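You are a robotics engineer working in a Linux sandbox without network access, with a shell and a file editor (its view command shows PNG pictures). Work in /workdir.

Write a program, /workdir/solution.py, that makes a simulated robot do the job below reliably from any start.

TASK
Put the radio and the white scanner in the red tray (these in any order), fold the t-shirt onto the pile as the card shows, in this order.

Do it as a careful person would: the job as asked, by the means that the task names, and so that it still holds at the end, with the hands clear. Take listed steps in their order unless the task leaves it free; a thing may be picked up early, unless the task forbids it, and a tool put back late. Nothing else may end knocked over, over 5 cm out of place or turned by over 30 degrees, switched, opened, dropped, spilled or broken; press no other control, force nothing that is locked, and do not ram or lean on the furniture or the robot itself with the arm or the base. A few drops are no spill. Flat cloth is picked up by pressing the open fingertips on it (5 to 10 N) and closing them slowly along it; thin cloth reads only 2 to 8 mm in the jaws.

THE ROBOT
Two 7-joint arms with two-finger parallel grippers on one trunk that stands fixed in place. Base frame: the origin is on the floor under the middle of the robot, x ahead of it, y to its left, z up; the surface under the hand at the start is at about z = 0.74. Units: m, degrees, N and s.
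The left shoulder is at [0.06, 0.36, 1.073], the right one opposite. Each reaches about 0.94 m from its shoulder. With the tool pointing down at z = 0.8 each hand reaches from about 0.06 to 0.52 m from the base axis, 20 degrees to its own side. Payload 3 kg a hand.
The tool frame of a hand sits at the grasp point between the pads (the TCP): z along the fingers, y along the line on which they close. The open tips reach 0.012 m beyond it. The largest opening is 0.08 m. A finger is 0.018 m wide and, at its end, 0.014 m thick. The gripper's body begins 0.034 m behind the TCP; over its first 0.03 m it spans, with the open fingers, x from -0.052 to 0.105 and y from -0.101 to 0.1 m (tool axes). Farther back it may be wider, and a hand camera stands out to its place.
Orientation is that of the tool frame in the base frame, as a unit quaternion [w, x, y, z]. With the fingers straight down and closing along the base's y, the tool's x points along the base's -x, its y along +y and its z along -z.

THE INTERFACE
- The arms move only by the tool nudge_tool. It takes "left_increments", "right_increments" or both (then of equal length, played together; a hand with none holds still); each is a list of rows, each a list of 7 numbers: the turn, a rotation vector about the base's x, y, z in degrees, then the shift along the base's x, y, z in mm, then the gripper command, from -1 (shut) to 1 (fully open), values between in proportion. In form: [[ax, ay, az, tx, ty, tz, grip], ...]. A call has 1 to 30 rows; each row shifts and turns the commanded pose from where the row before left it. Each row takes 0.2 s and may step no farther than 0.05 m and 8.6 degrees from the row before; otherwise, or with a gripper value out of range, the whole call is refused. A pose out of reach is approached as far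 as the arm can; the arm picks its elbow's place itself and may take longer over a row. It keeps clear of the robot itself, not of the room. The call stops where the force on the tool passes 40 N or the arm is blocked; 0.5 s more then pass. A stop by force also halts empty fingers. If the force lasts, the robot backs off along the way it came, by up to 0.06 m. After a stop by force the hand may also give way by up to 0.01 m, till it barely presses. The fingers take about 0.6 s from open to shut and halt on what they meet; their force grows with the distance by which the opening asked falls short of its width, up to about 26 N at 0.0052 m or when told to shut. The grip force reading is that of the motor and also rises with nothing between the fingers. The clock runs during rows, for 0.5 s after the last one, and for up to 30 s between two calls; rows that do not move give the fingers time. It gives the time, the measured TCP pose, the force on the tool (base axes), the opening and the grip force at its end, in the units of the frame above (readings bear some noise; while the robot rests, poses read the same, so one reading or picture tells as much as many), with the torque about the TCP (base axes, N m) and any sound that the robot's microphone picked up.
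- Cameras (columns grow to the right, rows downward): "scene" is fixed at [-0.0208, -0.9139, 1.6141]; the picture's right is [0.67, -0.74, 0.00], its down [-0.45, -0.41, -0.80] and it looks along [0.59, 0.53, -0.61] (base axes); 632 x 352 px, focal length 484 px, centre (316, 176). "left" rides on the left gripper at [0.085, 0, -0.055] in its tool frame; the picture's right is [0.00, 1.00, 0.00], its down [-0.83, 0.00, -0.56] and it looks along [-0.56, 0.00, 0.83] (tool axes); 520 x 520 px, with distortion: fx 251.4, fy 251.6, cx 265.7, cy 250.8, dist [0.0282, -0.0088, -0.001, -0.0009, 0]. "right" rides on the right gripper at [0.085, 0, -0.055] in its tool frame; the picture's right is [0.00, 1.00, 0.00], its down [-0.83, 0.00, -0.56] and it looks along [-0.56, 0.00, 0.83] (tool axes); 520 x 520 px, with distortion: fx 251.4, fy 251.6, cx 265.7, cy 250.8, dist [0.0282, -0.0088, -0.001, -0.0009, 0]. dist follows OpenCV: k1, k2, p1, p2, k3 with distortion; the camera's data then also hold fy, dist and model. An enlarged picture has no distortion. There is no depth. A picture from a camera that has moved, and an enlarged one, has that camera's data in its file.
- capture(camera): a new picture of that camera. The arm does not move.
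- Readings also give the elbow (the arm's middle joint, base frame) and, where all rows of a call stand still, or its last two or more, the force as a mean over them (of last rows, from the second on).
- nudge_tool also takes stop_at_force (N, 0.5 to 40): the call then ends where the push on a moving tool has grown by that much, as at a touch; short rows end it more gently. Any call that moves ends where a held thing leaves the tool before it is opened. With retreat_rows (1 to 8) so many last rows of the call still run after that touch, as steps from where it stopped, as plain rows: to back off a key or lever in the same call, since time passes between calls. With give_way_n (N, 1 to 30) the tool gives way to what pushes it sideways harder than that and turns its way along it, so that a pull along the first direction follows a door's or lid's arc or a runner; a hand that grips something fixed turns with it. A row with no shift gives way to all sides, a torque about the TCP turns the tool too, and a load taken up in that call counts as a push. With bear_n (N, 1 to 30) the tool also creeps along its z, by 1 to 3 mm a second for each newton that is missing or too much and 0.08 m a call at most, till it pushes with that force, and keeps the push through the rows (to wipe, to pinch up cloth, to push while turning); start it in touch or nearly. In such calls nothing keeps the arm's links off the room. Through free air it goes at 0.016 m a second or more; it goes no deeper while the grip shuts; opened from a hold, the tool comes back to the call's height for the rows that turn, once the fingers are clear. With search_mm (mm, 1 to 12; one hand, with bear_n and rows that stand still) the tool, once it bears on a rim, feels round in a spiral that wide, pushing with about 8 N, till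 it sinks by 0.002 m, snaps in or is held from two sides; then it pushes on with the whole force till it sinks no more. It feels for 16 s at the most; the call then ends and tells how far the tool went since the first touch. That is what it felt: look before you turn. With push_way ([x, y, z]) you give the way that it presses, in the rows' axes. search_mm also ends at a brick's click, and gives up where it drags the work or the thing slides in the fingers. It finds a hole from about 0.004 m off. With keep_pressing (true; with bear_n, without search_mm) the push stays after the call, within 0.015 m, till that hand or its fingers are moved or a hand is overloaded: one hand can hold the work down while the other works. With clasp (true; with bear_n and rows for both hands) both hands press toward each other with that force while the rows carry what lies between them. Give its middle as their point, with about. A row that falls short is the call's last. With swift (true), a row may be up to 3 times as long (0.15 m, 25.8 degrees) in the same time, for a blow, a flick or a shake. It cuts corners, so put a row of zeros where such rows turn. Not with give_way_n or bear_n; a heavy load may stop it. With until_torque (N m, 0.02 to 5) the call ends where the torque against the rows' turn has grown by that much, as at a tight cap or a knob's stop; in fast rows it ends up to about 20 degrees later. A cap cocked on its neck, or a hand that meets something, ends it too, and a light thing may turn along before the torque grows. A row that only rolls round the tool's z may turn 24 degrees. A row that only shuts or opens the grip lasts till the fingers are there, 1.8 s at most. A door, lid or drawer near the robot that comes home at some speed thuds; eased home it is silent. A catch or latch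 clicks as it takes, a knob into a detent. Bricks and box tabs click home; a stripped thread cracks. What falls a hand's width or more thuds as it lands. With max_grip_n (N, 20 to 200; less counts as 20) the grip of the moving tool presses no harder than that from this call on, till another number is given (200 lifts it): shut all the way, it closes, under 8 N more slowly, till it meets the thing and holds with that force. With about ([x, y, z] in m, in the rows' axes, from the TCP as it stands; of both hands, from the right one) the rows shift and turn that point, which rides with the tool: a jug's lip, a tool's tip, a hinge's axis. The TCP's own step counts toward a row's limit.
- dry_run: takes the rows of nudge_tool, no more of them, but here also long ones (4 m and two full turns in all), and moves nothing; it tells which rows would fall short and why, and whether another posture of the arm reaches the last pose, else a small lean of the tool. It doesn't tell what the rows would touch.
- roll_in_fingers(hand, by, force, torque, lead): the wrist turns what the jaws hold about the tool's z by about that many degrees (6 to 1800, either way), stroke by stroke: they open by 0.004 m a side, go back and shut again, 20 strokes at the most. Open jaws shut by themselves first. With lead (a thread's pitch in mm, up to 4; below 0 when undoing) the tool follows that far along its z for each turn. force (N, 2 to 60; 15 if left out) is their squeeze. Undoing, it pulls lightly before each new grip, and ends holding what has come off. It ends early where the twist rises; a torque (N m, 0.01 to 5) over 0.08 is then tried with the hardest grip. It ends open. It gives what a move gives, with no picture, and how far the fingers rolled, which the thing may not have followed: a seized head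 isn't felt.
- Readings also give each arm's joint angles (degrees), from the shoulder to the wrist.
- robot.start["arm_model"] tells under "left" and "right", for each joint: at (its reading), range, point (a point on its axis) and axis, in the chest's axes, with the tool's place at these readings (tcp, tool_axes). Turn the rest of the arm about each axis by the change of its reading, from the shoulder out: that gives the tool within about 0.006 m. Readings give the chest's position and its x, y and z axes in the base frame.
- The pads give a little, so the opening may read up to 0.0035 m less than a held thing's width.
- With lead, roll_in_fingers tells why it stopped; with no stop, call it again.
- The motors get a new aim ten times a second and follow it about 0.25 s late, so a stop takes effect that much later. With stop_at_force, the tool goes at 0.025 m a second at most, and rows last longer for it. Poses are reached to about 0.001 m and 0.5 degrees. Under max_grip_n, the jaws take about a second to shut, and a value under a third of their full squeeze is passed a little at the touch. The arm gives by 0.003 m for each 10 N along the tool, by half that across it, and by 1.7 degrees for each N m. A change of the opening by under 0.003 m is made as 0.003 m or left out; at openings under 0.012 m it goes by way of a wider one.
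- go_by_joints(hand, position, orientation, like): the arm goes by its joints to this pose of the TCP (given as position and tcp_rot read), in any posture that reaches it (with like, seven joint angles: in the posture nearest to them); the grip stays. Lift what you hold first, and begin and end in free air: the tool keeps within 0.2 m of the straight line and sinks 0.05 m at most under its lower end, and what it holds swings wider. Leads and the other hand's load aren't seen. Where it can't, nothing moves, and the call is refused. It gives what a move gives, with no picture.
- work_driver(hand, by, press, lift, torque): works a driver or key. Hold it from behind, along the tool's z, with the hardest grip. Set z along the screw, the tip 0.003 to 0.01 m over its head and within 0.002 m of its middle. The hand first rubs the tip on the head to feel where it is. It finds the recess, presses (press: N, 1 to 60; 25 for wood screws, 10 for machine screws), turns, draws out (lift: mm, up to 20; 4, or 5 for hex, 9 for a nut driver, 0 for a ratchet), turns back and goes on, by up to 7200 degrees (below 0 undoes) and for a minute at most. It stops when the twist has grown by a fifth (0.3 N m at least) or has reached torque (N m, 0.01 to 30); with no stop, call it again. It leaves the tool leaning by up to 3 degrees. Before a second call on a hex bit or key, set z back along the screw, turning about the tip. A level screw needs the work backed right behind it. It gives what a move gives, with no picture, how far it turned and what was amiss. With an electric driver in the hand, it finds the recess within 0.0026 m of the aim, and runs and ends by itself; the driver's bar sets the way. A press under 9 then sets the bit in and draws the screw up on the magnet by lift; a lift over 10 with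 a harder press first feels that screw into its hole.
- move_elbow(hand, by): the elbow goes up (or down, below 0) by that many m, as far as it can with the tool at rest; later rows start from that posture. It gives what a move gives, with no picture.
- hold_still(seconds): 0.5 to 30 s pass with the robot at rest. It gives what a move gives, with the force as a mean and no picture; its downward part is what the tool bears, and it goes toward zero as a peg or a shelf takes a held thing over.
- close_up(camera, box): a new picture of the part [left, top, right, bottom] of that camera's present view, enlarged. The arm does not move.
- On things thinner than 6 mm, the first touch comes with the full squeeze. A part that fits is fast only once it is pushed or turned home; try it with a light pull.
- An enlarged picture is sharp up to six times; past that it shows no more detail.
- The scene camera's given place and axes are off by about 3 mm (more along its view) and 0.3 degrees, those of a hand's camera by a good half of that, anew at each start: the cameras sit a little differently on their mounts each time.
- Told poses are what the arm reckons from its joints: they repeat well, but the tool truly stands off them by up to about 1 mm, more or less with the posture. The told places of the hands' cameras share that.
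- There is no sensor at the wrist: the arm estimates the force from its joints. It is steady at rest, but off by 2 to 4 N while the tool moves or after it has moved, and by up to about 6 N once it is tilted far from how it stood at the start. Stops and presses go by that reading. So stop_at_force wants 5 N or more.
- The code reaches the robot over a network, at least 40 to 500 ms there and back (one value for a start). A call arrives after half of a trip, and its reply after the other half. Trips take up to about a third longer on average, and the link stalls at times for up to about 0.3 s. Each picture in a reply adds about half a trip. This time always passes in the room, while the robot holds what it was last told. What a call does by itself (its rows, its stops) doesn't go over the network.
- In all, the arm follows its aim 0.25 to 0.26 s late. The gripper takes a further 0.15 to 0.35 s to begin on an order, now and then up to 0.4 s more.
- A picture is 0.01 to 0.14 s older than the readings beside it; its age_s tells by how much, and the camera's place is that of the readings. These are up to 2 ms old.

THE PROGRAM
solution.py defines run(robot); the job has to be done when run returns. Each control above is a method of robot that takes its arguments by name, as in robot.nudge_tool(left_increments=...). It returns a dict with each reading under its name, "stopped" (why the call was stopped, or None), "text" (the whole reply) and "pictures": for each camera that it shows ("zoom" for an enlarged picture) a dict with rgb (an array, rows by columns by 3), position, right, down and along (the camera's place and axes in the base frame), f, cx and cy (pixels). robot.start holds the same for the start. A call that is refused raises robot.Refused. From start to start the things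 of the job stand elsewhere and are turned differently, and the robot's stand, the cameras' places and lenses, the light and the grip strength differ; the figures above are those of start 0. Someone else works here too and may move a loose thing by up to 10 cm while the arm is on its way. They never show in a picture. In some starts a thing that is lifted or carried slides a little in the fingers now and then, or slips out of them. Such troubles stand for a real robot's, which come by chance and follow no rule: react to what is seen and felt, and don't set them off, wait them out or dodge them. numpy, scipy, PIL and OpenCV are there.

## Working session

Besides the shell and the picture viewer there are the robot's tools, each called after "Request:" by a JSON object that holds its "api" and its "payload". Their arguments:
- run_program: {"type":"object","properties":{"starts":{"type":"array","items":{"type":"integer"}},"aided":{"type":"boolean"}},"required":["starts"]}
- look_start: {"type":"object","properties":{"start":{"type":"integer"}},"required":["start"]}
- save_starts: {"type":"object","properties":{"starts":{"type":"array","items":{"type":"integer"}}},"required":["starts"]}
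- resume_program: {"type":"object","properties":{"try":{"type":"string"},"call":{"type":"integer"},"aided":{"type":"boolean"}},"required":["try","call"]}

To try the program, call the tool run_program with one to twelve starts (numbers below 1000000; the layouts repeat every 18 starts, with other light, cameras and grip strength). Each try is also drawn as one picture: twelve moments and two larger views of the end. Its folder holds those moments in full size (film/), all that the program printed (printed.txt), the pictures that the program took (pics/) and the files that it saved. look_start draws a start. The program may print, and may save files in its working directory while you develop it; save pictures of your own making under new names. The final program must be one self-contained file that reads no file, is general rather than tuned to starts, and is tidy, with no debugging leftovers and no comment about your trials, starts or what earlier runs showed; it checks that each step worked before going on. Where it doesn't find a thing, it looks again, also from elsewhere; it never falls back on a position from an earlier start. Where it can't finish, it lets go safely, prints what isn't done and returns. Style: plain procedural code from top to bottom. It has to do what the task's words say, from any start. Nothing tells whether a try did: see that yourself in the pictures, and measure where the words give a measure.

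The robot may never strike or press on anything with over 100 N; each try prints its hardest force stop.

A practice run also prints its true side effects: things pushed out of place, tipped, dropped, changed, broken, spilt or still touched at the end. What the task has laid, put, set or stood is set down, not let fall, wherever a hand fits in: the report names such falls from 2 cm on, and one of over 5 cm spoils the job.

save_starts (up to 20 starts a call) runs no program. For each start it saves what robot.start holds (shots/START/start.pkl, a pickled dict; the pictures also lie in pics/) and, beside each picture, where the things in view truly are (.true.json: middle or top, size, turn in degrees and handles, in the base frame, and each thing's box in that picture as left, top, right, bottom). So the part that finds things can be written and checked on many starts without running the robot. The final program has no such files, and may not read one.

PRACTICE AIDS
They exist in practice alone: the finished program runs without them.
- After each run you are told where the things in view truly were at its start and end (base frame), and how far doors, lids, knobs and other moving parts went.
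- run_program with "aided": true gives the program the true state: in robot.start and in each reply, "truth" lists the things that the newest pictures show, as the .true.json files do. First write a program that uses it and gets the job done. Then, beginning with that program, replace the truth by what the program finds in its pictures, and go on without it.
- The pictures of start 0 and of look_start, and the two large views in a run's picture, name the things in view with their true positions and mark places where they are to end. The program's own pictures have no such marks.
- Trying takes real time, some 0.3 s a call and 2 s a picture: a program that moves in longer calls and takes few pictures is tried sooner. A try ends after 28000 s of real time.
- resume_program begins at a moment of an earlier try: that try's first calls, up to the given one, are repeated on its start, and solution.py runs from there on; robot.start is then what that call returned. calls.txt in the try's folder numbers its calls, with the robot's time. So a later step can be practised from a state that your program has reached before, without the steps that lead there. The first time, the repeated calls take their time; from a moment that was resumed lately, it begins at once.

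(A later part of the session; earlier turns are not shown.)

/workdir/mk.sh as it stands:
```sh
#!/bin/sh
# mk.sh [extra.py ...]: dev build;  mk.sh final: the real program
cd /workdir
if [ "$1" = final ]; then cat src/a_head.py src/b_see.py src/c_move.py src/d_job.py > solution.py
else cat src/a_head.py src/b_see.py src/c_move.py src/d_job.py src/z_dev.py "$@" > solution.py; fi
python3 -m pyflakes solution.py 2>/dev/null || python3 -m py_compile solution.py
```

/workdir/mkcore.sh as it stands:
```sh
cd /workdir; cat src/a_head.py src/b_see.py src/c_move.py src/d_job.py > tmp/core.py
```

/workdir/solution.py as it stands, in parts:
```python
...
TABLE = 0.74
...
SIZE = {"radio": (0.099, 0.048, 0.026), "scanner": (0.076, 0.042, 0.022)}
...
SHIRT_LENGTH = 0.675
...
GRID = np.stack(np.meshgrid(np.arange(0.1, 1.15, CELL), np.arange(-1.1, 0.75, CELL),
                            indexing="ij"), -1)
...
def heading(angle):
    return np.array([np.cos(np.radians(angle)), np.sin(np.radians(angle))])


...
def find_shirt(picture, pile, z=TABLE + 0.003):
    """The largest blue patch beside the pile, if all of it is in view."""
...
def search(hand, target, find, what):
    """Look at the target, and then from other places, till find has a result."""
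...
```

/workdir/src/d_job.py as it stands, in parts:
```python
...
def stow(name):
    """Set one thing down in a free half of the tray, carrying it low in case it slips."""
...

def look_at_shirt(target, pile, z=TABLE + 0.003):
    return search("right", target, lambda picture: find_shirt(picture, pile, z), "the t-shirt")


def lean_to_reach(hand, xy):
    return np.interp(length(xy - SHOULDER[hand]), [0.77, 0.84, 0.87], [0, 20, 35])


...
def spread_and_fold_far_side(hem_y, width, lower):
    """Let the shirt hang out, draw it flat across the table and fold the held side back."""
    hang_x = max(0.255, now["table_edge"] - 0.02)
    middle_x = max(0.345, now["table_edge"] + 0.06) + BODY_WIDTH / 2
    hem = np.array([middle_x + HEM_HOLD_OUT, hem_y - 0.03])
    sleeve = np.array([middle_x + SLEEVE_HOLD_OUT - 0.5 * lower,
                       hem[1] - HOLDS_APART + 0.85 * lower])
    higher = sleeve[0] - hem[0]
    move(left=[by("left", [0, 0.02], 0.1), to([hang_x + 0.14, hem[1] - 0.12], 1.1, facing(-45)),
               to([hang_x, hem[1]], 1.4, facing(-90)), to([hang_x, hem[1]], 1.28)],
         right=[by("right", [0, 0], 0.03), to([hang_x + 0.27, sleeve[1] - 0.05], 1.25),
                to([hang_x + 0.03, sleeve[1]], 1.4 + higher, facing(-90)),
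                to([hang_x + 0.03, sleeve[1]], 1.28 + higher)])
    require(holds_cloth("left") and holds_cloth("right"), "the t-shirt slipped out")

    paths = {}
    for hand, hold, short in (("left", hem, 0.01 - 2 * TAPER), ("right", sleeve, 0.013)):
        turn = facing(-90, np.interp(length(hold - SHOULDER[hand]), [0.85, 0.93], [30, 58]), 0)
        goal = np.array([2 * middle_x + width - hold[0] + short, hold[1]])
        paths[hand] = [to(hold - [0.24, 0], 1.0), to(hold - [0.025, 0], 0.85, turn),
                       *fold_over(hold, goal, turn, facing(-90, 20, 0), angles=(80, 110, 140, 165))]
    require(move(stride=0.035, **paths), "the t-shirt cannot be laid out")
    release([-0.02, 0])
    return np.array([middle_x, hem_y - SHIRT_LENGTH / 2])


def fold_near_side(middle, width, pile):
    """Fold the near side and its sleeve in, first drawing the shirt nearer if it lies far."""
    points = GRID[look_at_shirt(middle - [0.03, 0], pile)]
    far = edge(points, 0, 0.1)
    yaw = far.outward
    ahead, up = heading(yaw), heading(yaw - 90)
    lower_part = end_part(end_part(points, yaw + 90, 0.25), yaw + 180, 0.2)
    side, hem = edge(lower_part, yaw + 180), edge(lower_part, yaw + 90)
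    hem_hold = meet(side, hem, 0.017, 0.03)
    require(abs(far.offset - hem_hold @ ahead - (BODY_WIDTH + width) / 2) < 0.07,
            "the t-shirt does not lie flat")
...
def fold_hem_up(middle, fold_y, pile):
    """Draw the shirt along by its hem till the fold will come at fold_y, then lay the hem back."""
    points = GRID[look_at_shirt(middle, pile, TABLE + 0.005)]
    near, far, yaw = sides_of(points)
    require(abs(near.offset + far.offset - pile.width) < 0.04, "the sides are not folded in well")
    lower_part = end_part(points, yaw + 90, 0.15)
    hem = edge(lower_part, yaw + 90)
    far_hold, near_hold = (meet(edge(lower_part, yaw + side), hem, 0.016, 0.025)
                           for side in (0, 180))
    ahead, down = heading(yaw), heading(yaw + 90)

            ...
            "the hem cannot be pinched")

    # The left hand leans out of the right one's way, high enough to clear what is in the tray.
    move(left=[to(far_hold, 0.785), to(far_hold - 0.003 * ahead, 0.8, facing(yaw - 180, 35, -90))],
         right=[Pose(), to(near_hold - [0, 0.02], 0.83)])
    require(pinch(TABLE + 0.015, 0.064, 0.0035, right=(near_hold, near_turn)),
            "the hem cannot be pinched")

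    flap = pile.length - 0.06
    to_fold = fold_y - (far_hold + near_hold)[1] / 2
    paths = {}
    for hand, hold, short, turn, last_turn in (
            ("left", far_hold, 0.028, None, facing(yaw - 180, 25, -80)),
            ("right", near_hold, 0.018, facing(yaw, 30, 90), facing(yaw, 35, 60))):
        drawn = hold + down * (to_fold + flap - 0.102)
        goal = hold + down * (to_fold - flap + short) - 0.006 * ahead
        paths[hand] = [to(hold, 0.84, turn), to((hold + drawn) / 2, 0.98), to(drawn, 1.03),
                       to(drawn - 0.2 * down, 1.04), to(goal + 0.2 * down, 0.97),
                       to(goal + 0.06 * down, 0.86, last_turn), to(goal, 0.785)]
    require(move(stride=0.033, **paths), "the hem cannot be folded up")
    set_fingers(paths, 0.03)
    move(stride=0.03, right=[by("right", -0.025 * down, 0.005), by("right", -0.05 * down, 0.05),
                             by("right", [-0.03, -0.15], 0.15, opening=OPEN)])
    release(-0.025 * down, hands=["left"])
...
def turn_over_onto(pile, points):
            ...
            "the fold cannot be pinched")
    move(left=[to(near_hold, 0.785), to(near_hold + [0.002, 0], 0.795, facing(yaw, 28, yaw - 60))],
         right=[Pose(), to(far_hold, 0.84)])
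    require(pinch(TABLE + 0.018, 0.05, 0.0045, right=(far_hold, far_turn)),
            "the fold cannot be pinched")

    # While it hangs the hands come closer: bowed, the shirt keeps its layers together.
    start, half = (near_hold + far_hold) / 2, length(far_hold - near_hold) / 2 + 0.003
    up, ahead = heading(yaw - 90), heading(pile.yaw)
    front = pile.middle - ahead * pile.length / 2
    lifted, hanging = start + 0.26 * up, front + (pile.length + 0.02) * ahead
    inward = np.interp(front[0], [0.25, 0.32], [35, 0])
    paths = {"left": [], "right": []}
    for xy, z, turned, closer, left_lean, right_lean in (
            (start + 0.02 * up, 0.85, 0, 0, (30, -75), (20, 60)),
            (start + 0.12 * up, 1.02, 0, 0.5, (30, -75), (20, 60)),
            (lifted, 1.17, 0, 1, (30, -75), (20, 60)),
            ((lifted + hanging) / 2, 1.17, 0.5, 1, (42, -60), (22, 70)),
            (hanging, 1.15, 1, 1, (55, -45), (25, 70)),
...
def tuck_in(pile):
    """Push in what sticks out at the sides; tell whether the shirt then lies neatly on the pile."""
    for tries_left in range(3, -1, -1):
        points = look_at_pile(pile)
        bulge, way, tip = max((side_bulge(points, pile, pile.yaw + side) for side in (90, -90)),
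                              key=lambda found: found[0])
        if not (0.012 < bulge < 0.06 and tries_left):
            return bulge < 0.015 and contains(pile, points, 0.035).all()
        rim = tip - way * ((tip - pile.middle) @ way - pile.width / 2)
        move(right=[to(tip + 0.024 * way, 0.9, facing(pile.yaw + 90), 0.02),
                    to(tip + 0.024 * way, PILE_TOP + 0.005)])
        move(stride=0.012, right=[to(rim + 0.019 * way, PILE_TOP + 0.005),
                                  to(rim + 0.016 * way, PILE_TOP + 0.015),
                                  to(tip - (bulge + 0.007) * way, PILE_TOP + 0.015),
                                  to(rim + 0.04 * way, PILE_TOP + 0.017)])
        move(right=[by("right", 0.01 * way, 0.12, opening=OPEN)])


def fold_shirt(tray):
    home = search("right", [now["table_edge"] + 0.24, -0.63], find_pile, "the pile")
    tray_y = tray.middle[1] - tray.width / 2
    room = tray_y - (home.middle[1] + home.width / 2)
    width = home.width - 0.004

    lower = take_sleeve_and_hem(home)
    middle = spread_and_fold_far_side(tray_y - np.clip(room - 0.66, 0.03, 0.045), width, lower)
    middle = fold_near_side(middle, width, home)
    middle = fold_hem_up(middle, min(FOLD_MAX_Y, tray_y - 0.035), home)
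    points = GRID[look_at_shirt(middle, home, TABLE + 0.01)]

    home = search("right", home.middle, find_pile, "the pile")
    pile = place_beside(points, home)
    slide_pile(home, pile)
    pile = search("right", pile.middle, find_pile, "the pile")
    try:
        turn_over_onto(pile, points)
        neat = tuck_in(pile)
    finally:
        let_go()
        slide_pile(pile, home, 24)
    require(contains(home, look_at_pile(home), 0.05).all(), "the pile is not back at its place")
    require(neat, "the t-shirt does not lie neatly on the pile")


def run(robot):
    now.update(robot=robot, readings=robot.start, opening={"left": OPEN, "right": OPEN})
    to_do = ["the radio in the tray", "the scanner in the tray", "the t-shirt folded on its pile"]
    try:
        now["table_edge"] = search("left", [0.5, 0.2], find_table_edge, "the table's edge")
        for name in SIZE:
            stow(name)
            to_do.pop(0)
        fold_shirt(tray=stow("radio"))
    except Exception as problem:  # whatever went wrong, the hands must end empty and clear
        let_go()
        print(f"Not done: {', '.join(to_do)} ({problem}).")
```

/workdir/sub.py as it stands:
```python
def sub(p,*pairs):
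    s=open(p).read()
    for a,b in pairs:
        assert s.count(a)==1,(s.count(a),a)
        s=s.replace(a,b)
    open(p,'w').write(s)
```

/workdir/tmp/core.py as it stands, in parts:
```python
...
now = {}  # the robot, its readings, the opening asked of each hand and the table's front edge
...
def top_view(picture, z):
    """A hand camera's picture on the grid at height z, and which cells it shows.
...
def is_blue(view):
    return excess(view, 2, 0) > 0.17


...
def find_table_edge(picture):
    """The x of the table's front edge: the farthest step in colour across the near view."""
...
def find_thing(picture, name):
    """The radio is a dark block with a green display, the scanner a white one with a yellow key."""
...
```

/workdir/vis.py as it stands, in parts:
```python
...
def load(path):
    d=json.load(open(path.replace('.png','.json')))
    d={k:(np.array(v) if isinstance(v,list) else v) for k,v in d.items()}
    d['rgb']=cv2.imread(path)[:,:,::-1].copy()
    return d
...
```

View /workdir/tmp/o.png

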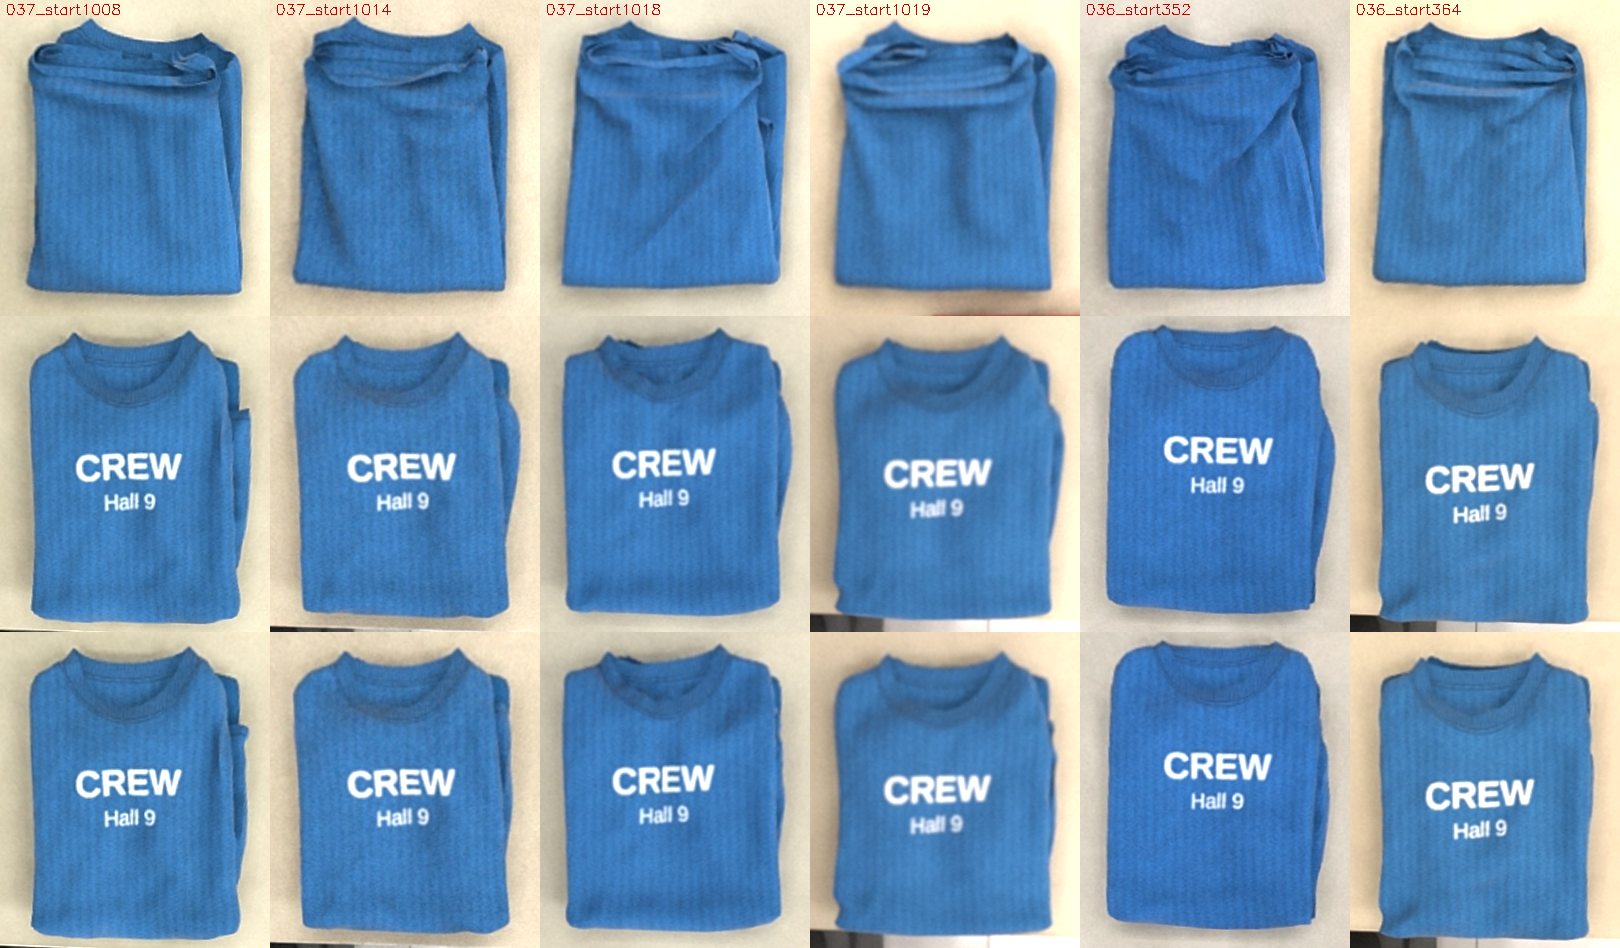

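```bash
cd /workdir; python3 - <<'E'
from sub import sub
sub('src/d_job.py',
('''    flap = pile.length - 0.06
''','''    flap = SHIRT_LENGTH - pile.length - 0.025  # from the holds to the fold
'''),
('(to_fold - flap + short) - 0.006 * ahead','(to_fold - flap + short) - 0.014 * ahead'),
('''    front = pile.middle - ahead * pile.length / 2
''','''    front = pile.middle - ahead * (pile.length / 2 - 0.006)
'''),
('front + (pile.length + 0.02) * ahead','front + (pile.length + 0.014) * ahead'),
('''    """Let the shirt hang out, draw it flat across the table and fold the held side back."""
''','''    """Let the shirt hang out, draw it flat across the table and fold the held side back.

    Like the next two folds, it returns roughly where the shirt's middle then lies."""
'''),
('''    up, ahead = heading(yaw - 90), heading(pile.yaw)
''','''    up, ahead = heading(yaw - 90), heading(pile.yaw)
'''),
('''        rim = tip - way * ((tip - pile.middle) @ way - pile.width / 2)
''','''
        # Down beside the bulge, in to the pile's rim, up a little and in over the rim.
        rim = tip - way * ((tip - pile.middle) @ way - pile.width / 2)
'''),
('''def fold_shirt(tray):
''','''def fold_shirt(tray):
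    """The four steps of the card, done in the room between the tray and the pile."""
'''),
('''def look_at_shirt(target, pile, z=TABLE + 0.003):
    return search("right", target, lambda picture: find_shirt(picture, pile, z), "the t-shirt")
''','''def look_at_shirt(target, pile, z=TABLE + 0.003):
    """The cells that the shirt covers."""
    patch = search("right", target, lambda picture: find_shirt(picture, pile, z), "the t-shirt")
    return GRID[patch]
'''),
('GRID[look_at_shirt(middle - [0.03, 0], pile)]','look_at_shirt(middle - [0.03, 0], pile)'),
('GRID[look_at_shirt(middle, pile, TABLE + 0.005)]','look_at_shirt(middle, pile, TABLE + 0.005)'),
('GRID[look_at_shirt(middle, home, TABLE + 0.01)]','look_at_shirt(middle, home, TABLE + 0.01)'),
('''def lean_to_reach(hand, xy):
''','''def lean_to_reach(hand, xy):
    """How far the fingertips have to lean outward to get to a spot on the table."""
'''),
('''        for name in SIZE:
            stow(name)
            to_do.pop(0)
        fold_shirt(tray=stow("radio"))
''','''        for name in SIZE:
            stow(name)
            to_do.pop(0)
        tray = stow("radio")  # only looks, unless the scanner has pushed the radio out of place
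        fold_shirt(tray)
'''),
)
E
awk 'length>100{print FILENAME": "FNR": "length}' src/[a-d]*.py; ./mk.sh final; cp solution.py tmp/final_v2.py; diff tmp/final_v1.py solution.py | grep -c '^>'
```

```text
19
```

Request:
{"api": "run_program", "payload": {"starts": [1020,1021,1022,1023,1024,1025,1026,1029,1030,1032,1036,1037]}}

```text
start 1020: the program ran to its end; ended at 296 s after 123 calls; force stops 0; side effects: none; picture: runs/038_start1020/film.png
truly, at the start (base frame, m): radio middle [0.434, 0.019, 0.753], turned 60.0 degrees; red tray top [0.47, 0.27, 0.744], turned -90.0 degrees; white scanner middle [0.603, 0.088, 0.751], turned -44.0 degrees; blue t-shirt middle [0.498, -0.302, 0.762], its own corners (two of the hem, then the upper outer ends) [[0.467, -0.379, 0.743], [0.28, -0.268, 0.742], [0.622, -0.025, 0.748], [0.417, -0.445, 0.741]], the middle of its top edge [0.703, -0.33, 0.742], 37% lying open; red tray middle [0.47, 0.27, 0.755], turned -90.0 degrees
truly, at the end (base frame, m): radio middle [0.412, 0.27, 0.757], turned 90.0 degrees; red tray top [0.47, 0.27, 0.744], turned -90.0 degrees; white scanner middle [0.527, 0.273, 0.755], turned -89.0 degrees; blue t-shirt middle [0.444, -0.702, 0.794], its own corners (two of the hem, then the upper outer ends) [[0.577, -0.658, 0.784], [0.591, -0.767, 0.782], [0.543, -0.766, 0.801], [0.503, -0.628, 0.794]], the middle of its top edge [0.63, -0.691, 0.781], 26% lying open; red tray middle [0.47, 0.27, 0.755], turned -90.0 degrees

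start 1021: the program ran to its end; ended at 294 s after 147 calls; force stops 0; side effects: none; picture: runs/038_start1021/film.png
truly, at the start (base frame, m): radio middle [0.402, 0.133, 0.753], turned -73.0 degrees; red tray top [0.57, 0.37, 0.744], turned -90.0 degrees; white scanner middle [0.737, 0.193, 0.751], turned -39.0 degrees; blue t-shirt middle [0.626, -0.174, 0.762], its own corners (two of the hem, then the upper outer ends) [[0.595, -0.251, 0.743], [0.409, -0.137, 0.742], [0.754, 0.101, 0.748], [0.544, -0.316, 0.741]], the middle of its top edge [0.831, -0.204, 0.742], 37% lying open; red tray middle [0.57, 0.37, 0.755], turned -90.0 degrees
truly, at the end (base frame, m): radio middle [0.513, 0.367, 0.757], turned -90.0 degrees; red tray top [0.57, 0.37, 0.744], turned -90.0 degrees; white scanner middle [0.627, 0.374, 0.755], turned -89.0 degrees; blue t-shirt middle [0.524, -0.575, 0.795], its own corners (two of the hem, then the upper outer ends) [[0.666, -0.508, 0.781], [0.66, -0.676, 0.784], [0.6, -0.646, 0.801], [0.602, -0.499, 0.806]], the middle of its top edge [0.698, -0.619, 0.781], 27% lying open; red tray middle [0.57, 0.37, 0.755], turned -90.0 degrees

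start 1022: the program ran to its end; ended at 277 s after 123 calls; force stops 0; side effects: none; picture: runs/038_start1022/film.png
truly, at the start (base frame, m): radio middle [0.384, 0.106, 0.753], turned 24.0 degrees; red tray top [0.47, 0.37, 0.744], turned -90.0 degrees; white scanner middle [0.628, 0.19, 0.751], turned 46.0 degrees; blue t-shirt middle [0.527, -0.193, 0.762], its own corners (two of the hem, then the upper outer ends) [[0.492, -0.268, 0.743], [0.312, -0.144, 0.742], [0.671, 0.074, 0.748], [0.437, -0.331, 0.741]], the middle of its top edge [0.731, -0.235, 0.742], 37% lying open; red tray middle [0.47, 0.37, 0.755], turned -90.0 degrees
truly, at the end (base frame, m): radio middle [0.416, 0.373, 0.757], turned -89.0 degrees; red tray top [0.47, 0.37, 0.744], turned -90.0 degrees; white scanner middle [0.53, 0.378, 0.755], turned 91.0 degrees; blue t-shirt middle [0.434, -0.537, 0.795], its own corners (two of the hem, then the upper outer ends) [[0.547, -0.472, 0.792], [0.554, -0.604, 0.783], [0.525, -0.61, 0.8], [0.516, -0.452, 0.805]], the middle of its top edge [0.621, -0.557, 0.781], 28% lying open; red tray middle [0.47, 0.37, 0.755], turned -90.0 degrees

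start 1023: the program ran to its end; ended at 289 s after 123 calls; force stops 0; side effects: none; picture: runs/038_start1023/film.png
truly, at the start (base frame, m): radio middle [0.434, 0.164, 0.753], turned 150.0 degrees; red tray top [0.52, 0.42, 0.744], turned -90.0 degrees; white scanner middle [0.615, 0.234, 0.751], turned 113.0 degrees; blue t-shirt middle [0.576, -0.134, 0.762], its own corners (two of the hem, then the upper outer ends) [[0.548, -0.212, 0.743], [0.357, -0.106, 0.742], [0.693, 0.146, 0.748], [0.5, -0.28, 0.741]], the middle of its top edge [0.783, -0.156, 0.742], 37% lying open; red tray middle [0.52, 0.42, 0.755], turned -90.0 degrees
truly, at the end (base frame, m): radio middle [0.464, 0.422, 0.757], turned 89.0 degrees; red tray top [0.52, 0.42, 0.744], turned -90.0 degrees; white scanner middle [0.578, 0.422, 0.755], turned 91.0 degrees; blue t-shirt middle [0.486, -0.553, 0.796], its own corners (two of the hem, then the upper outer ends) [[0.619, -0.536, 0.781], [0.605, -0.614, 0.785], [0.571, -0.611, 0.805], [0.568, -0.482, 0.803]], the middle of its top edge [0.671, -0.551, 0.781], 26% lying open; red tray middle [0.52, 0.42, 0.755], turned -90.0 degrees

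start 1024: the program ran to its end; ended at 304 s after 141 calls; force stops 0; side effects: none; picture: runs/038_start1024/film.png
truly, at the start (base frame, m): radio middle [0.327, 0.173, 0.753], turned 33.0 degrees; red tray top [0.47, 0.37, 0.744], turned -90.0 degrees; white scanner middle [0.56, 0.154, 0.751], turned -111.0 degrees; blue t-shirt middle [0.464, -0.185, 0.762], its own corners (two of the hem, then the upper outer ends) [[0.422, -0.257, 0.743], [0.254, -0.119, 0.742], [0.628, 0.07, 0.748], [0.363, -0.315, 0.741]], the middle of its top edge [0.663, -0.243, 0.742], 37% lying open; red tray middle [0.47, 0.37, 0.755], turned -90.0 degrees
truly, at the end (base frame, m): radio middle [0.409, 0.373, 0.757], turned 90.0 degrees; red tray top [0.47, 0.37, 0.744], turned -90.0 degrees; white scanner middle [0.526, 0.376, 0.755], turned -90.0 degrees; blue t-shirt middle [0.439, -0.639, 0.795], its own corners (two of the hem, then the upper outer ends) [[0.58, -0.547, 0.781], [0.572, -0.722, 0.784], [0.528, -0.704, 0.804], [0.533, -0.563, 0.807]], the middle of its top edge [0.621, -0.662, 0.781], 28% lying open; red tray middle [0.47, 0.37, 0.755], turned -90.0 degrees

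start 1025: the program ran to its end; ended at 283 s after 129 calls; force stops 0; side effects: none; picture: runs/038_start1025/film.png
truly, at the start (base frame, m): radio middle [0.634, 0.168, 0.753], turned 61.0 degrees; red tray top [0.57, 0.37, 0.744], turned -90.0 degrees; white scanner middle [0.734, 0.228, 0.751], turned 96.0 degrees; blue t-shirt middle [0.577, -0.194, 0.762], its own corners (two of the hem, then the upper outer ends) [[0.54, -0.268, 0.743], [0.363, -0.141, 0.742], [0.724, 0.071, 0.748], [0.485, -0.33, 0.741]], the middle of its top edge [0.78, -0.239, 0.742], 37% lying open; red tray middle [0.57, 0.37, 0.755], turned -90.0 degrees
truly, at the end (base frame, m): radio middle [0.623, 0.37, 0.757], turned 90.0 degrees; red tray top [0.57, 0.37, 0.744], turned -90.0 degrees; white scanner middle [0.51, 0.37, 0.755], turned 90.0 degrees; blue t-shirt middle [0.55, -0.613, 0.794], its own corners (two of the hem, then the upper outer ends) [[0.674, -0.542, 0.784], [0.682, -0.653, 0.786], [0.648, -0.669, 0.801], [0.615, -0.522, 0.804]], the middle of its top edge [0.73, -0.595, 0.781], 28% lying open; red tray middle [0.57, 0.37, 0.755], turned -90.0 degrees

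start 1026: the program ran to its end; ended at 279 s after 119 calls; force stops 0; side effects: none; picture: runs/038_start1026/film.png
truly, at the start (base frame, m): radio middle [0.536, 0.11, 0.753], turned 100.0 degrees; red tray top [0.52, 0.37, 0.744], turned -90.0 degrees; white scanner middle [0.646, 0.198, 0.751], turned 91.0 degrees; blue t-shirt middle [0.598, -0.207, 0.762], its own corners (two of the hem, then the upper outer ends) [[0.565, -0.283, 0.743], [0.381, -0.166, 0.742], [0.73, 0.066, 0.748], [0.513, -0.348, 0.741]], the middle of its top edge [0.802, -0.24, 0.742], 37% lying open; red tray middle [0.52, 0.37, 0.755], turned -90.0 degrees
truly, at the end (base frame, m): radio middle [0.579, 0.377, 0.757], turned 89.0 degrees; red tray top [0.52, 0.37, 0.744], turned -90.0 degrees; white scanner middle [0.466, 0.378, 0.755], turned 91.0 degrees; blue t-shirt middle [0.489, -0.623, 0.794], its own corners (two of the hem, then the upper outer ends) [[0.612, -0.558, 0.788], [0.62, -0.687, 0.788], [0.583, -0.697, 0.796], [0.561, -0.551, 0.806]], the middle of its top edge [0.671, -0.62, 0.781], 28% lying open; red tray middle [0.52, 0.37, 0.755], turned -90.0 degrees

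start 1029: the program ran to its end; ended at 282 s after 131 calls; force stops 0; side effects: none; picture: runs/038_start1029/film.png
truly, at the start (base frame, m): radio middle [0.556, -0.043, 0.753], turned -142.0 degrees; red tray top [0.67, 0.27, 0.744], turned -90.0 degrees; white scanner middle [0.706, 0.061, 0.751], turned -19.0 degrees; blue t-shirt middle [0.701, -0.306, 0.762], its own corners (two of the hem, then the upper outer ends) [[0.668, -0.382, 0.743], [0.484, -0.265, 0.742], [0.834, -0.033, 0.748], [0.615, -0.447, 0.741]], the middle of its top edge [0.905, -0.34, 0.742], 37% lying open; red tray middle [0.67, 0.27, 0.755], turned -90.0 degrees; folded blue t-shirt middle [0.666, -0.674, 0.769], turned -83.0 degrees; folded blue t-shirt middle [0.68, -0.661, 0.749], turned -85.0 degrees
truly, at the end (base frame, m): radio middle [0.614, 0.265, 0.757], turned -90.0 degrees; red tray top [0.67, 0.27, 0.744], turned -90.0 degrees; white scanner middle [0.73, 0.273, 0.755], turned -90.0 degrees; blue t-shirt middle [0.644, -0.678, 0.793], its own corners (two of the hem, then the upper outer ends) [[0.751, -0.587, 0.782], [0.808, -0.742, 0.784], [0.746, -0.734, 0.795], [0.703, -0.583, 0.806]], the middle of its top edge [0.817, -0.66, 0.781], 28% lying open

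start 1030: the program ran to its end; ended at 263 s after 124 calls; force stops 1, the hardest at 40 N; side effects: none; picture: runs/038_start1030/film.png
truly, at the start (base frame, m): radio middle [0.388, 0.159, 0.753], turned 179.0 degrees; red tray top [0.47, 0.42, 0.744], turned -90.0 degrees; white scanner middle [0.627, 0.248, 0.751], turned -118.0 degrees; blue t-shirt middle [0.581, -0.14, 0.762], its own corners (two of the hem, then the upper outer ends) [[0.558, -0.22, 0.743], [0.36, -0.129, 0.742], [0.675, 0.148, 0.748], [0.516, -0.291, 0.741]], the middle of its top edge [0.788, -0.146, 0.742], 37% lying open; red tray middle [0.47, 0.42, 0.755], turned -90.0 degrees
truly, at the end (base frame, m): radio middle [0.416, 0.424, 0.757], turned 90.0 degrees; red tray top [0.47, 0.42, 0.744], turned -90.0 degrees; white scanner middle [0.53, 0.422, 0.755], turned -90.0 degrees; blue t-shirt middle [0.411, -0.51, 0.793], its own corners (two of the hem, then the upper outer ends) [[0.553, -0.442, 0.784], [0.566, -0.581, 0.788], [0.495, -0.573, 0.8], [0.496, -0.432, 0.804]], the middle of its top edge [0.593, -0.512, 0.781], 27% lying open; red tray middle [0.47, 0.42, 0.755], turned -90.0 degrees

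start 1032: the program ran to its end; ended at 305 s after 123 calls; force stops 0; side effects: none; picture: runs/038_start1032/film.png
truly, at the start (base frame, m): radio middle [0.431, 0.11, 0.753], turned 81.0 degrees; red tray top [0.47, 0.37, 0.744], turned -90.0 degrees; white scanner middle [0.606, 0.232, 0.751], turned 73.0 degrees; blue t-shirt middle [0.487, -0.194, 0.762], its own corners (two of the hem, then the upper outer ends) [[0.457, -0.272, 0.743], [0.268, -0.163, 0.742], [0.608, 0.084, 0.748], [0.408, -0.338, 0.741]], the middle of its top edge [0.693, -0.219, 0.742], 37% lying open; red tray middle [0.47, 0.37, 0.755], turned -90.0 degrees
truly, at the end (base frame, m): radio middle [0.413, 0.372, 0.757], turned 90.0 degrees; red tray top [0.47, 0.37, 0.744], turned -90.0 degrees; white scanner middle [0.532, 0.376, 0.755], turned 89.0 degrees; blue t-shirt middle [0.418, -0.567, 0.795], its own corners (two of the hem, then the upper outer ends) [[0.568, -0.519, 0.788], [0.555, -0.683, 0.785], [0.502, -0.65, 0.806], [0.499, -0.476, 0.798]], the middle of its top edge [0.599, -0.566, 0.781], 27% lying open; red tray middle [0.47, 0.37, 0.755], turned -90.0 degrees

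start 1036: the program ran to its end; ended at 302 s after 119 calls; force stops 0; side effects: none; picture: runs/038_start1036/film.png
truly, at the start (base frame, m): radio middle [0.434, 0.099, 0.753], turned -116.0 degrees; red tray top [0.52, 0.37, 0.744], turned -90.0 degrees; white scanner middle [0.591, 0.206, 0.751], turned 76.0 degrees; blue t-shirt middle [0.547, -0.195, 0.762], its own corners (two of the hem, then the upper outer ends) [[0.516, -0.272, 0.743], [0.329, -0.161, 0.742], [0.671, 0.082, 0.748], [0.466, -0.339, 0.741]], the middle of its top edge [0.752, -0.222, 0.742], 37% lying open; red tray middle [0.52, 0.37, 0.755], turned -90.0 degrees
truly, at the end (base frame, m): radio middle [0.46, 0.361, 0.757], turned -90.0 degrees; red tray top [0.52, 0.37, 0.744], turned -90.0 degrees; white scanner middle [0.574, 0.372, 0.755], turned 90.0 degrees; blue t-shirt middle [0.486, -0.539, 0.795], its own corners (two of the hem, then the upper outer ends) [[0.623, -0.506, 0.784], [0.624, -0.626, 0.784], [0.558, -0.632, 0.814], [0.563, -0.484, 0.801]], the middle of its top edge [0.659, -0.563, 0.781], 26% lying open; red tray middle [0.52, 0.37, 0.755], turned -90.0 degrees

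start 1037: the program ran to its end; ended at 301 s after 128 calls; force stops 0; side effects: none; picture: runs/038_start1037/film.png
truly, at the start (base frame, m): radio middle [0.303, 0.047, 0.753], turned 151.0 degrees; red tray top [0.47, 0.22, 0.744], turned -90.0 degrees; white scanner middle [0.507, -0.018, 0.751], turned 122.0 degrees; blue t-shirt middle [0.497, -0.335, 0.762], its own corners (two of the hem, then the upper outer ends) [[0.467, -0.413, 0.743], [0.278, -0.303, 0.742], [0.619, -0.058, 0.748], [0.417, -0.479, 0.741]], the middle of its top edge [0.703, -0.361, 0.742], 37% lying open; red tray middle [0.47, 0.22, 0.755], turned -90.0 degrees
truly, at the end (base frame, m): radio middle [0.415, 0.225, 0.757], turned 90.0 degrees; red tray top [0.47, 0.22, 0.744], turned -90.0 degrees; white scanner middle [0.53, 0.223, 0.755], turned 90.0 degrees; blue t-shirt middle [0.431, -0.762, 0.795], its own corners (two of the hem, then the upper outer ends) [[0.563, -0.717, 0.784], [0.573, -0.834, 0.782], [0.532, -0.821, 0.795], [0.516, -0.67, 0.804]], the middle of its top edge [0.616, -0.735, 0.781], 27% lying open
```

```bash
cd /workdir; sh mkcore.sh; python3 chk.py 038 tmp/fin.png
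```

```text
1020 L12 over far/near/left/right [-5, 18, -2, 11] tucks 0 pile back [-5.0, -9.0]
1021 L13 over far/near/left/right [8, 3, 5, 7] tucks 0 pile back None
1022 L14 over far/near/left/right [14, 8, 1, 6] tucks 0 pile back [1.0, -2.0]
1023 L15 over far/near/left/right [6, 9, -1, 0] tucks 0 pile back [-5.0, -2.0]
1024 L16 over far/near/left/right [5, 12, 5, 9] tucks 0 pile back [-7.0, -4.0]
1025 L17 over far/near/left/right [10, 0, 2, 6] tucks 1 pile back None
1026 L0 over far/near/left/right [9, 0, 9, 2] tucks 0 pile back [5.0, 1.0]
1029 L3 over far/near/left/right [5, 3, 10, 9] tucks 0 pile back [-5.0, -3.0]
1030 L4 over far/near/left/right [8, 6, 2, 0] tucks 0 pile back [2.0, -1.0]
1032 L6 over far/near/left/right [1, 5, 0, 6] tucks 0 pile back [-6.0, -1.0]
1036 L10 over far/near/left/right [-4, 11, 6, 7] tucks 0 pile back [-17.0, 0.0]
1037 L11 over far/near/left/right [11, 7, 10, -2] tucks 0 pile back [9.0, 5.0]
```

View /workdir/tmp/fin.png

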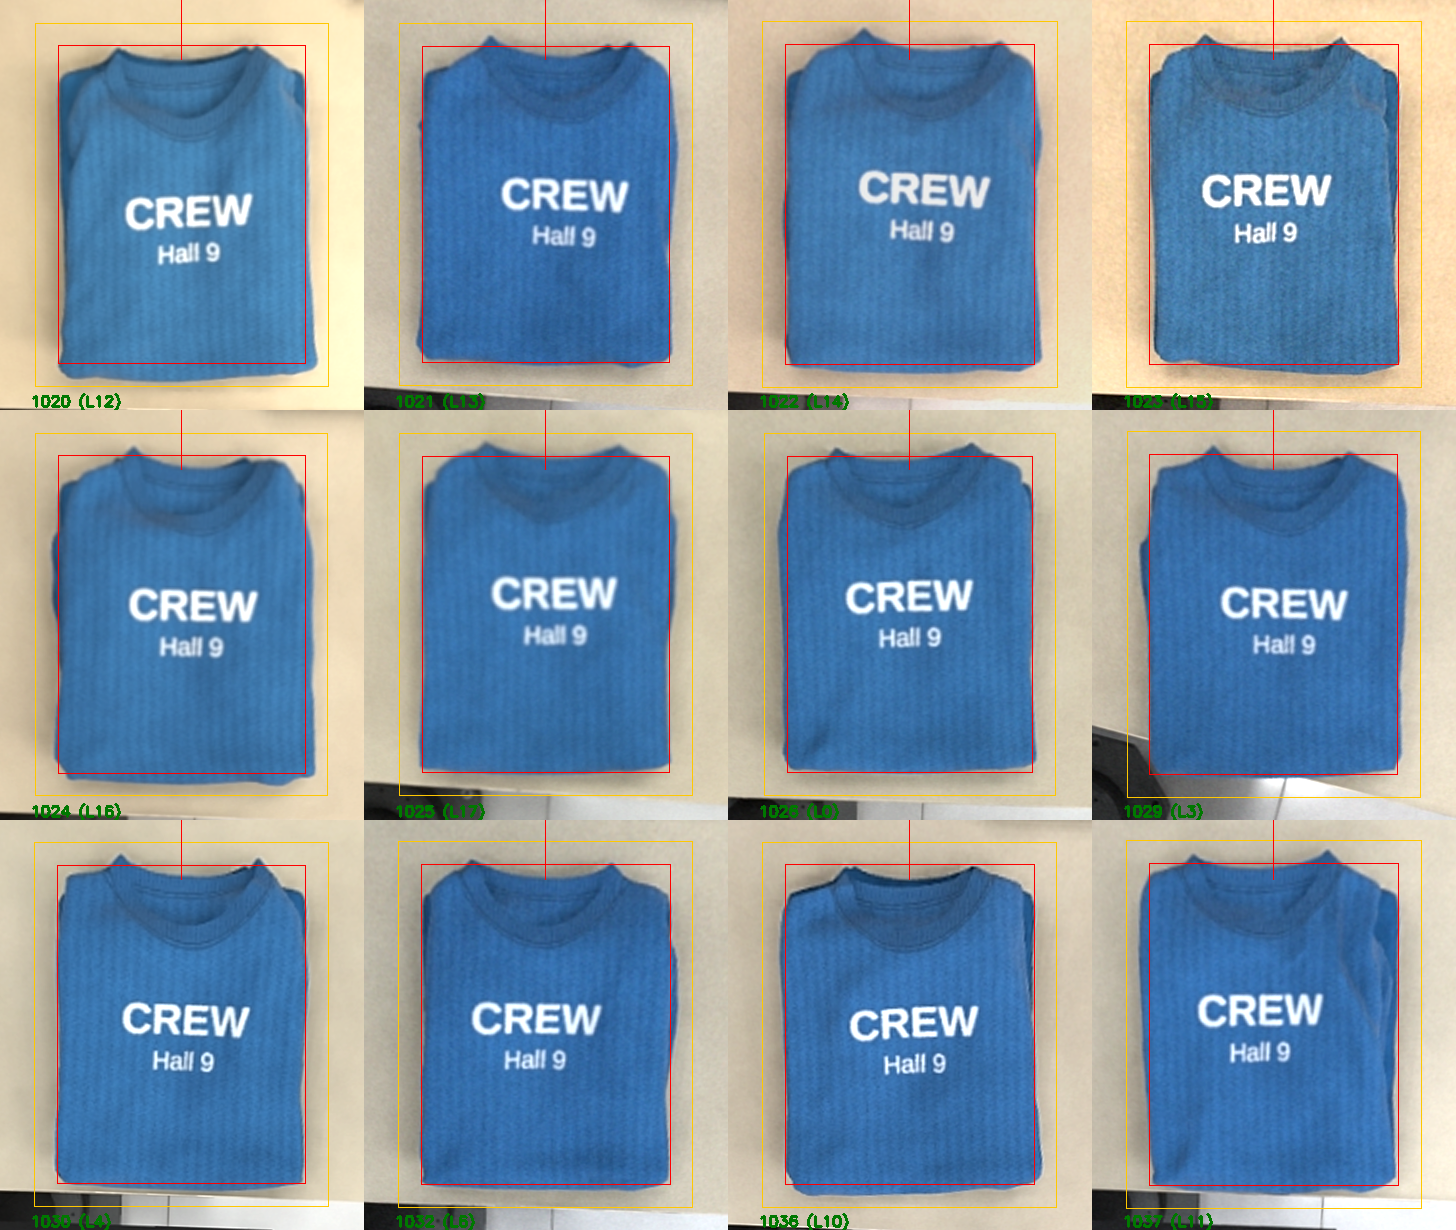

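```bash
cd /workdir; for k in 1020 1021 1024 1025 1029 1030 1037; do echo $k $(awk '{printf "%s", substr($4,1,1)}' runs/038_start$k/calls.txt); done; ls runs/038_start1030; cat > tmp/lp.py <<'E'
import sys,glob
sys.path.insert(0,'tmp'); sys.path.insert(0,'.'); import core as C
from vis import *
for d in sorted(glob.glob(f'runs/{sys.argv[1]}_start*')):
    F=sorted(glob.glob(d+'/pics/*_left.png'))[1:]; C.now.pop('table_edge',None); C.now['table_edge']=C.find_table_edge(load(F[0]))
    if len(F)<=10: continue
    print(d)
    for f in F[1:]:
        p=load(f); r=[C.find_thing(p,n) for n in C.SIZE]
        print('  ',f[-12:-9],'z%.2f'%p['position'][2],[None if b is None else (b.middle.round(3).tolist(),round(b.yaw)) for b in r])
E
python3 tmp/lp.py 038
```

```text
1020 ggcgcgcncnnnnnnngcgcgcncnnnnnnngcgcggcgcncnnnnnnnnnnnnggcgcgcnnnnnnnggcnnnnnnnnnnnnnnggcgcnnnnngcnnnnnnnnnnnnggcnnnnnnnnngc
1021 ggcgcgcncnnnnnnngcgcgcncnnnnnngcgcncnnnnnngcgcncnnnnnnngcgcggcgcncnnnnnnnnnnnnggcnnnnnnnggcnnnnnnnnnnnnnnggcgcnnnnngcgcgcnnnnnnnnnnnnggcnnnnnnnnngc
1024 ggcgcgcncnngcgcncnnnnnnngcgcgcncnnnnnnngcgcggcgcncnnnnnnnnnnnnggcgcgcnnnnnnnggcnnnnnnnnnnnnnnggcgcnnnnngcnnnnnnnnnnnnnnnnnnnnnnggcnnnnnnnnngc
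1025 ggcgcgcncnnnnnnnncgcgcncnnnnnnngcgcggcgcncnnnnnnnnnnnnggcnnnnnnnggcnnnnnnnnnnnnnnggcgcnnnnngcgcgcnnnnnnnnnnnnggcnnngcnnnnnnnnngc
1029 ggcgcgcncnnnnnnngcgcgcncnnnngcgcncnnnnnnngcgcggcgcncnnnnnnnnnnnnggcnnnnnnnggcnnnnnnnnnnnnnnggcgcnnnnngcnnnnnnnnnnnnggcnnnnnnnnnnngc
1030 ggcgcgcncnnnnnnngcgcgcncnnnnnnngcgcggcgcncnnnnnnnnnnnnggcgcgcnnnnnnnnggcnnnnnnnnnnnnnnggcgcnnnnngcnnnnnnnnnnnnggcnnnnnnnnngc
1037 ggcgcgcncnnnnnnngcgcgcncnnnnnnngcgcggcgcncnnnnnnnnnnnnggcgcgcnnnnnnnggcnnnnnnnnnnnnnnnnnnnggcgcnnnnngcnnnnnnnnnnnnggcnnnnnnnnngc
calls.txt
film
film.png
pics
printed.txt
solution.py
runs/038_start1021
   006 z1.35 [([0.406, 0.138], -72), ([0.737, 0.193], -39)]
   008 z0.95 [([0.402, 0.137], -72), None]
   010 z0.87 [([0.4, 0.143], -72), None]
   022 z1.35 [([0.514, 0.374], -90), ([0.737, 0.192], -39)]
   025 z1.35 [([0.514, 0.377], -90), ([0.737, 0.193], -40)]
   027 z0.96 [None, ([0.739, 0.19], -39)]
   029 z0.87 [None, ([0.741, 0.189], -38)]
   039 z1.35 [([0.513, 0.377], -90), ([0.735, 0.188], -45)]
   042 z0.95 [None, ([0.737, 0.186], -45)]
   044 z0.87 [None, ([0.738, 0.185], -45)]
   054 z1.35 [([0.513, 0.375], -90), ([0.722, 0.218], -47)]
   057 z0.96 [None, ([0.725, 0.216], -47)]
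   059 z0.87 [None, ([0.724, 0.214], -45)]
   071 z1.35 [([0.514, 0.374], -90), ([0.628, 0.377], -90)]
   073 z1.35 [([0.514, 0.374], -90), ([0.628, 0.377], -90)]
runs/038_start1024
   006 z1.35 [([0.324, 0.175], 32), ([0.557, 0.154], 69)]
   008 z0.95 [([0.325, 0.173], 34), None]
   011 z0.87 [([0.356, 0.17], 37), None]
   016 z1.35 [([0.419, 0.172], 34), ([0.557, 0.154], 68)]
   018 z0.95 [([0.419, 0.169], 34), None]
   020 z0.87 [([0.424, 0.172], 34), None]
   032 z1.36 [([0.406, 0.374], -90), ([0.557, 0.154], 69)]
   034 z1.36 [([0.406, 0.373], -90), ([0.557, 0.154], 69)]
   036 z0.95 [None, ([0.557, 0.15], 68)]
   039 z0.87 [None, ([0.556, 0.144], 67)]
   051 z1.35 [([0.407, 0.373], -90), ([0.524, 0.38], -90)]
   053 z1.35 [([0.406, 0.373], -90), ([0.524, 0.379], -90)]
runs/038_start1029
   006 z1.34 [([0.562, -0.039], 37), ([0.708, 0.054], -18)]
   008 z0.95 [([0.558, -0.039], 37), None]
   010 z0.87 [([0.561, -0.037], 38), None]
   022 z1.34 [([0.618, 0.266], -90), ([0.709, 0.054], -18)]
   024 z1.34 [([0.618, 0.267], -90), ([0.709, 0.054], -18)]
   026 z0.95 [None, ([0.709, 0.058], -19)]
   028 z0.87 [None, None]
   036 z1.34 [([0.617, 0.268], -90), ([0.77, 0.05], -18)]
   038 z0.95 [None, ([0.771, 0.053], -18)]
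   040 z0.87 [None, ([0.77, 0.054], -18)]
   052 z1.34 [([0.618, 0.266], -90), ([0.733, 0.269], -90)]
   054 z1.34 [([0.618, 0.266], -90), ([0.733, 0.269], -90)]
```

```bash
cd /workdir; cat > tmp/sr.py <<'E'
import sys,glob
sys.path.insert(0,'tmp'); sys.path.insert(0,'.'); import core as C
from vis import *
ims=[]
for k,idx in ((1021,(-5,-4,-3)),(1025,(-6,-5,-4)),(1020,(4,5,6)),(1030,(4,5,6))):
    d=f'runs/038_start{k}'; C.now.pop('table_edge',None); C.now['table_edge']=C.find_table_edge(load(sorted(glob.glob(d+'/pics/*_left.png'))[1]))
    F=sorted(glob.glob(d+'/pics/*_right.png')); row=[]
    for i in idx:
        v,s=C.top_view(load(F[i]),0.772 if i<0 else 0.743); v=v.clip(0,255); v[~s]*=0.4
        m=C.is_blue(v)&s; v[m^cv2.erode(m.astype(np.uint8),np.ones((3,3))).astype(bool)]=(255,0,0)
        row.append(cv2.resize(v[:480,100:720][::-1,::-1,::-1].astype(np.uint8),None,fx=.62,fy=.62))
    ims.append(np.hstack(row))
cv2.imwrite('tmp/o.png',np.vstack(ims))
E
python3 tmp/sr.py && echo ok
```

```text
ok
```

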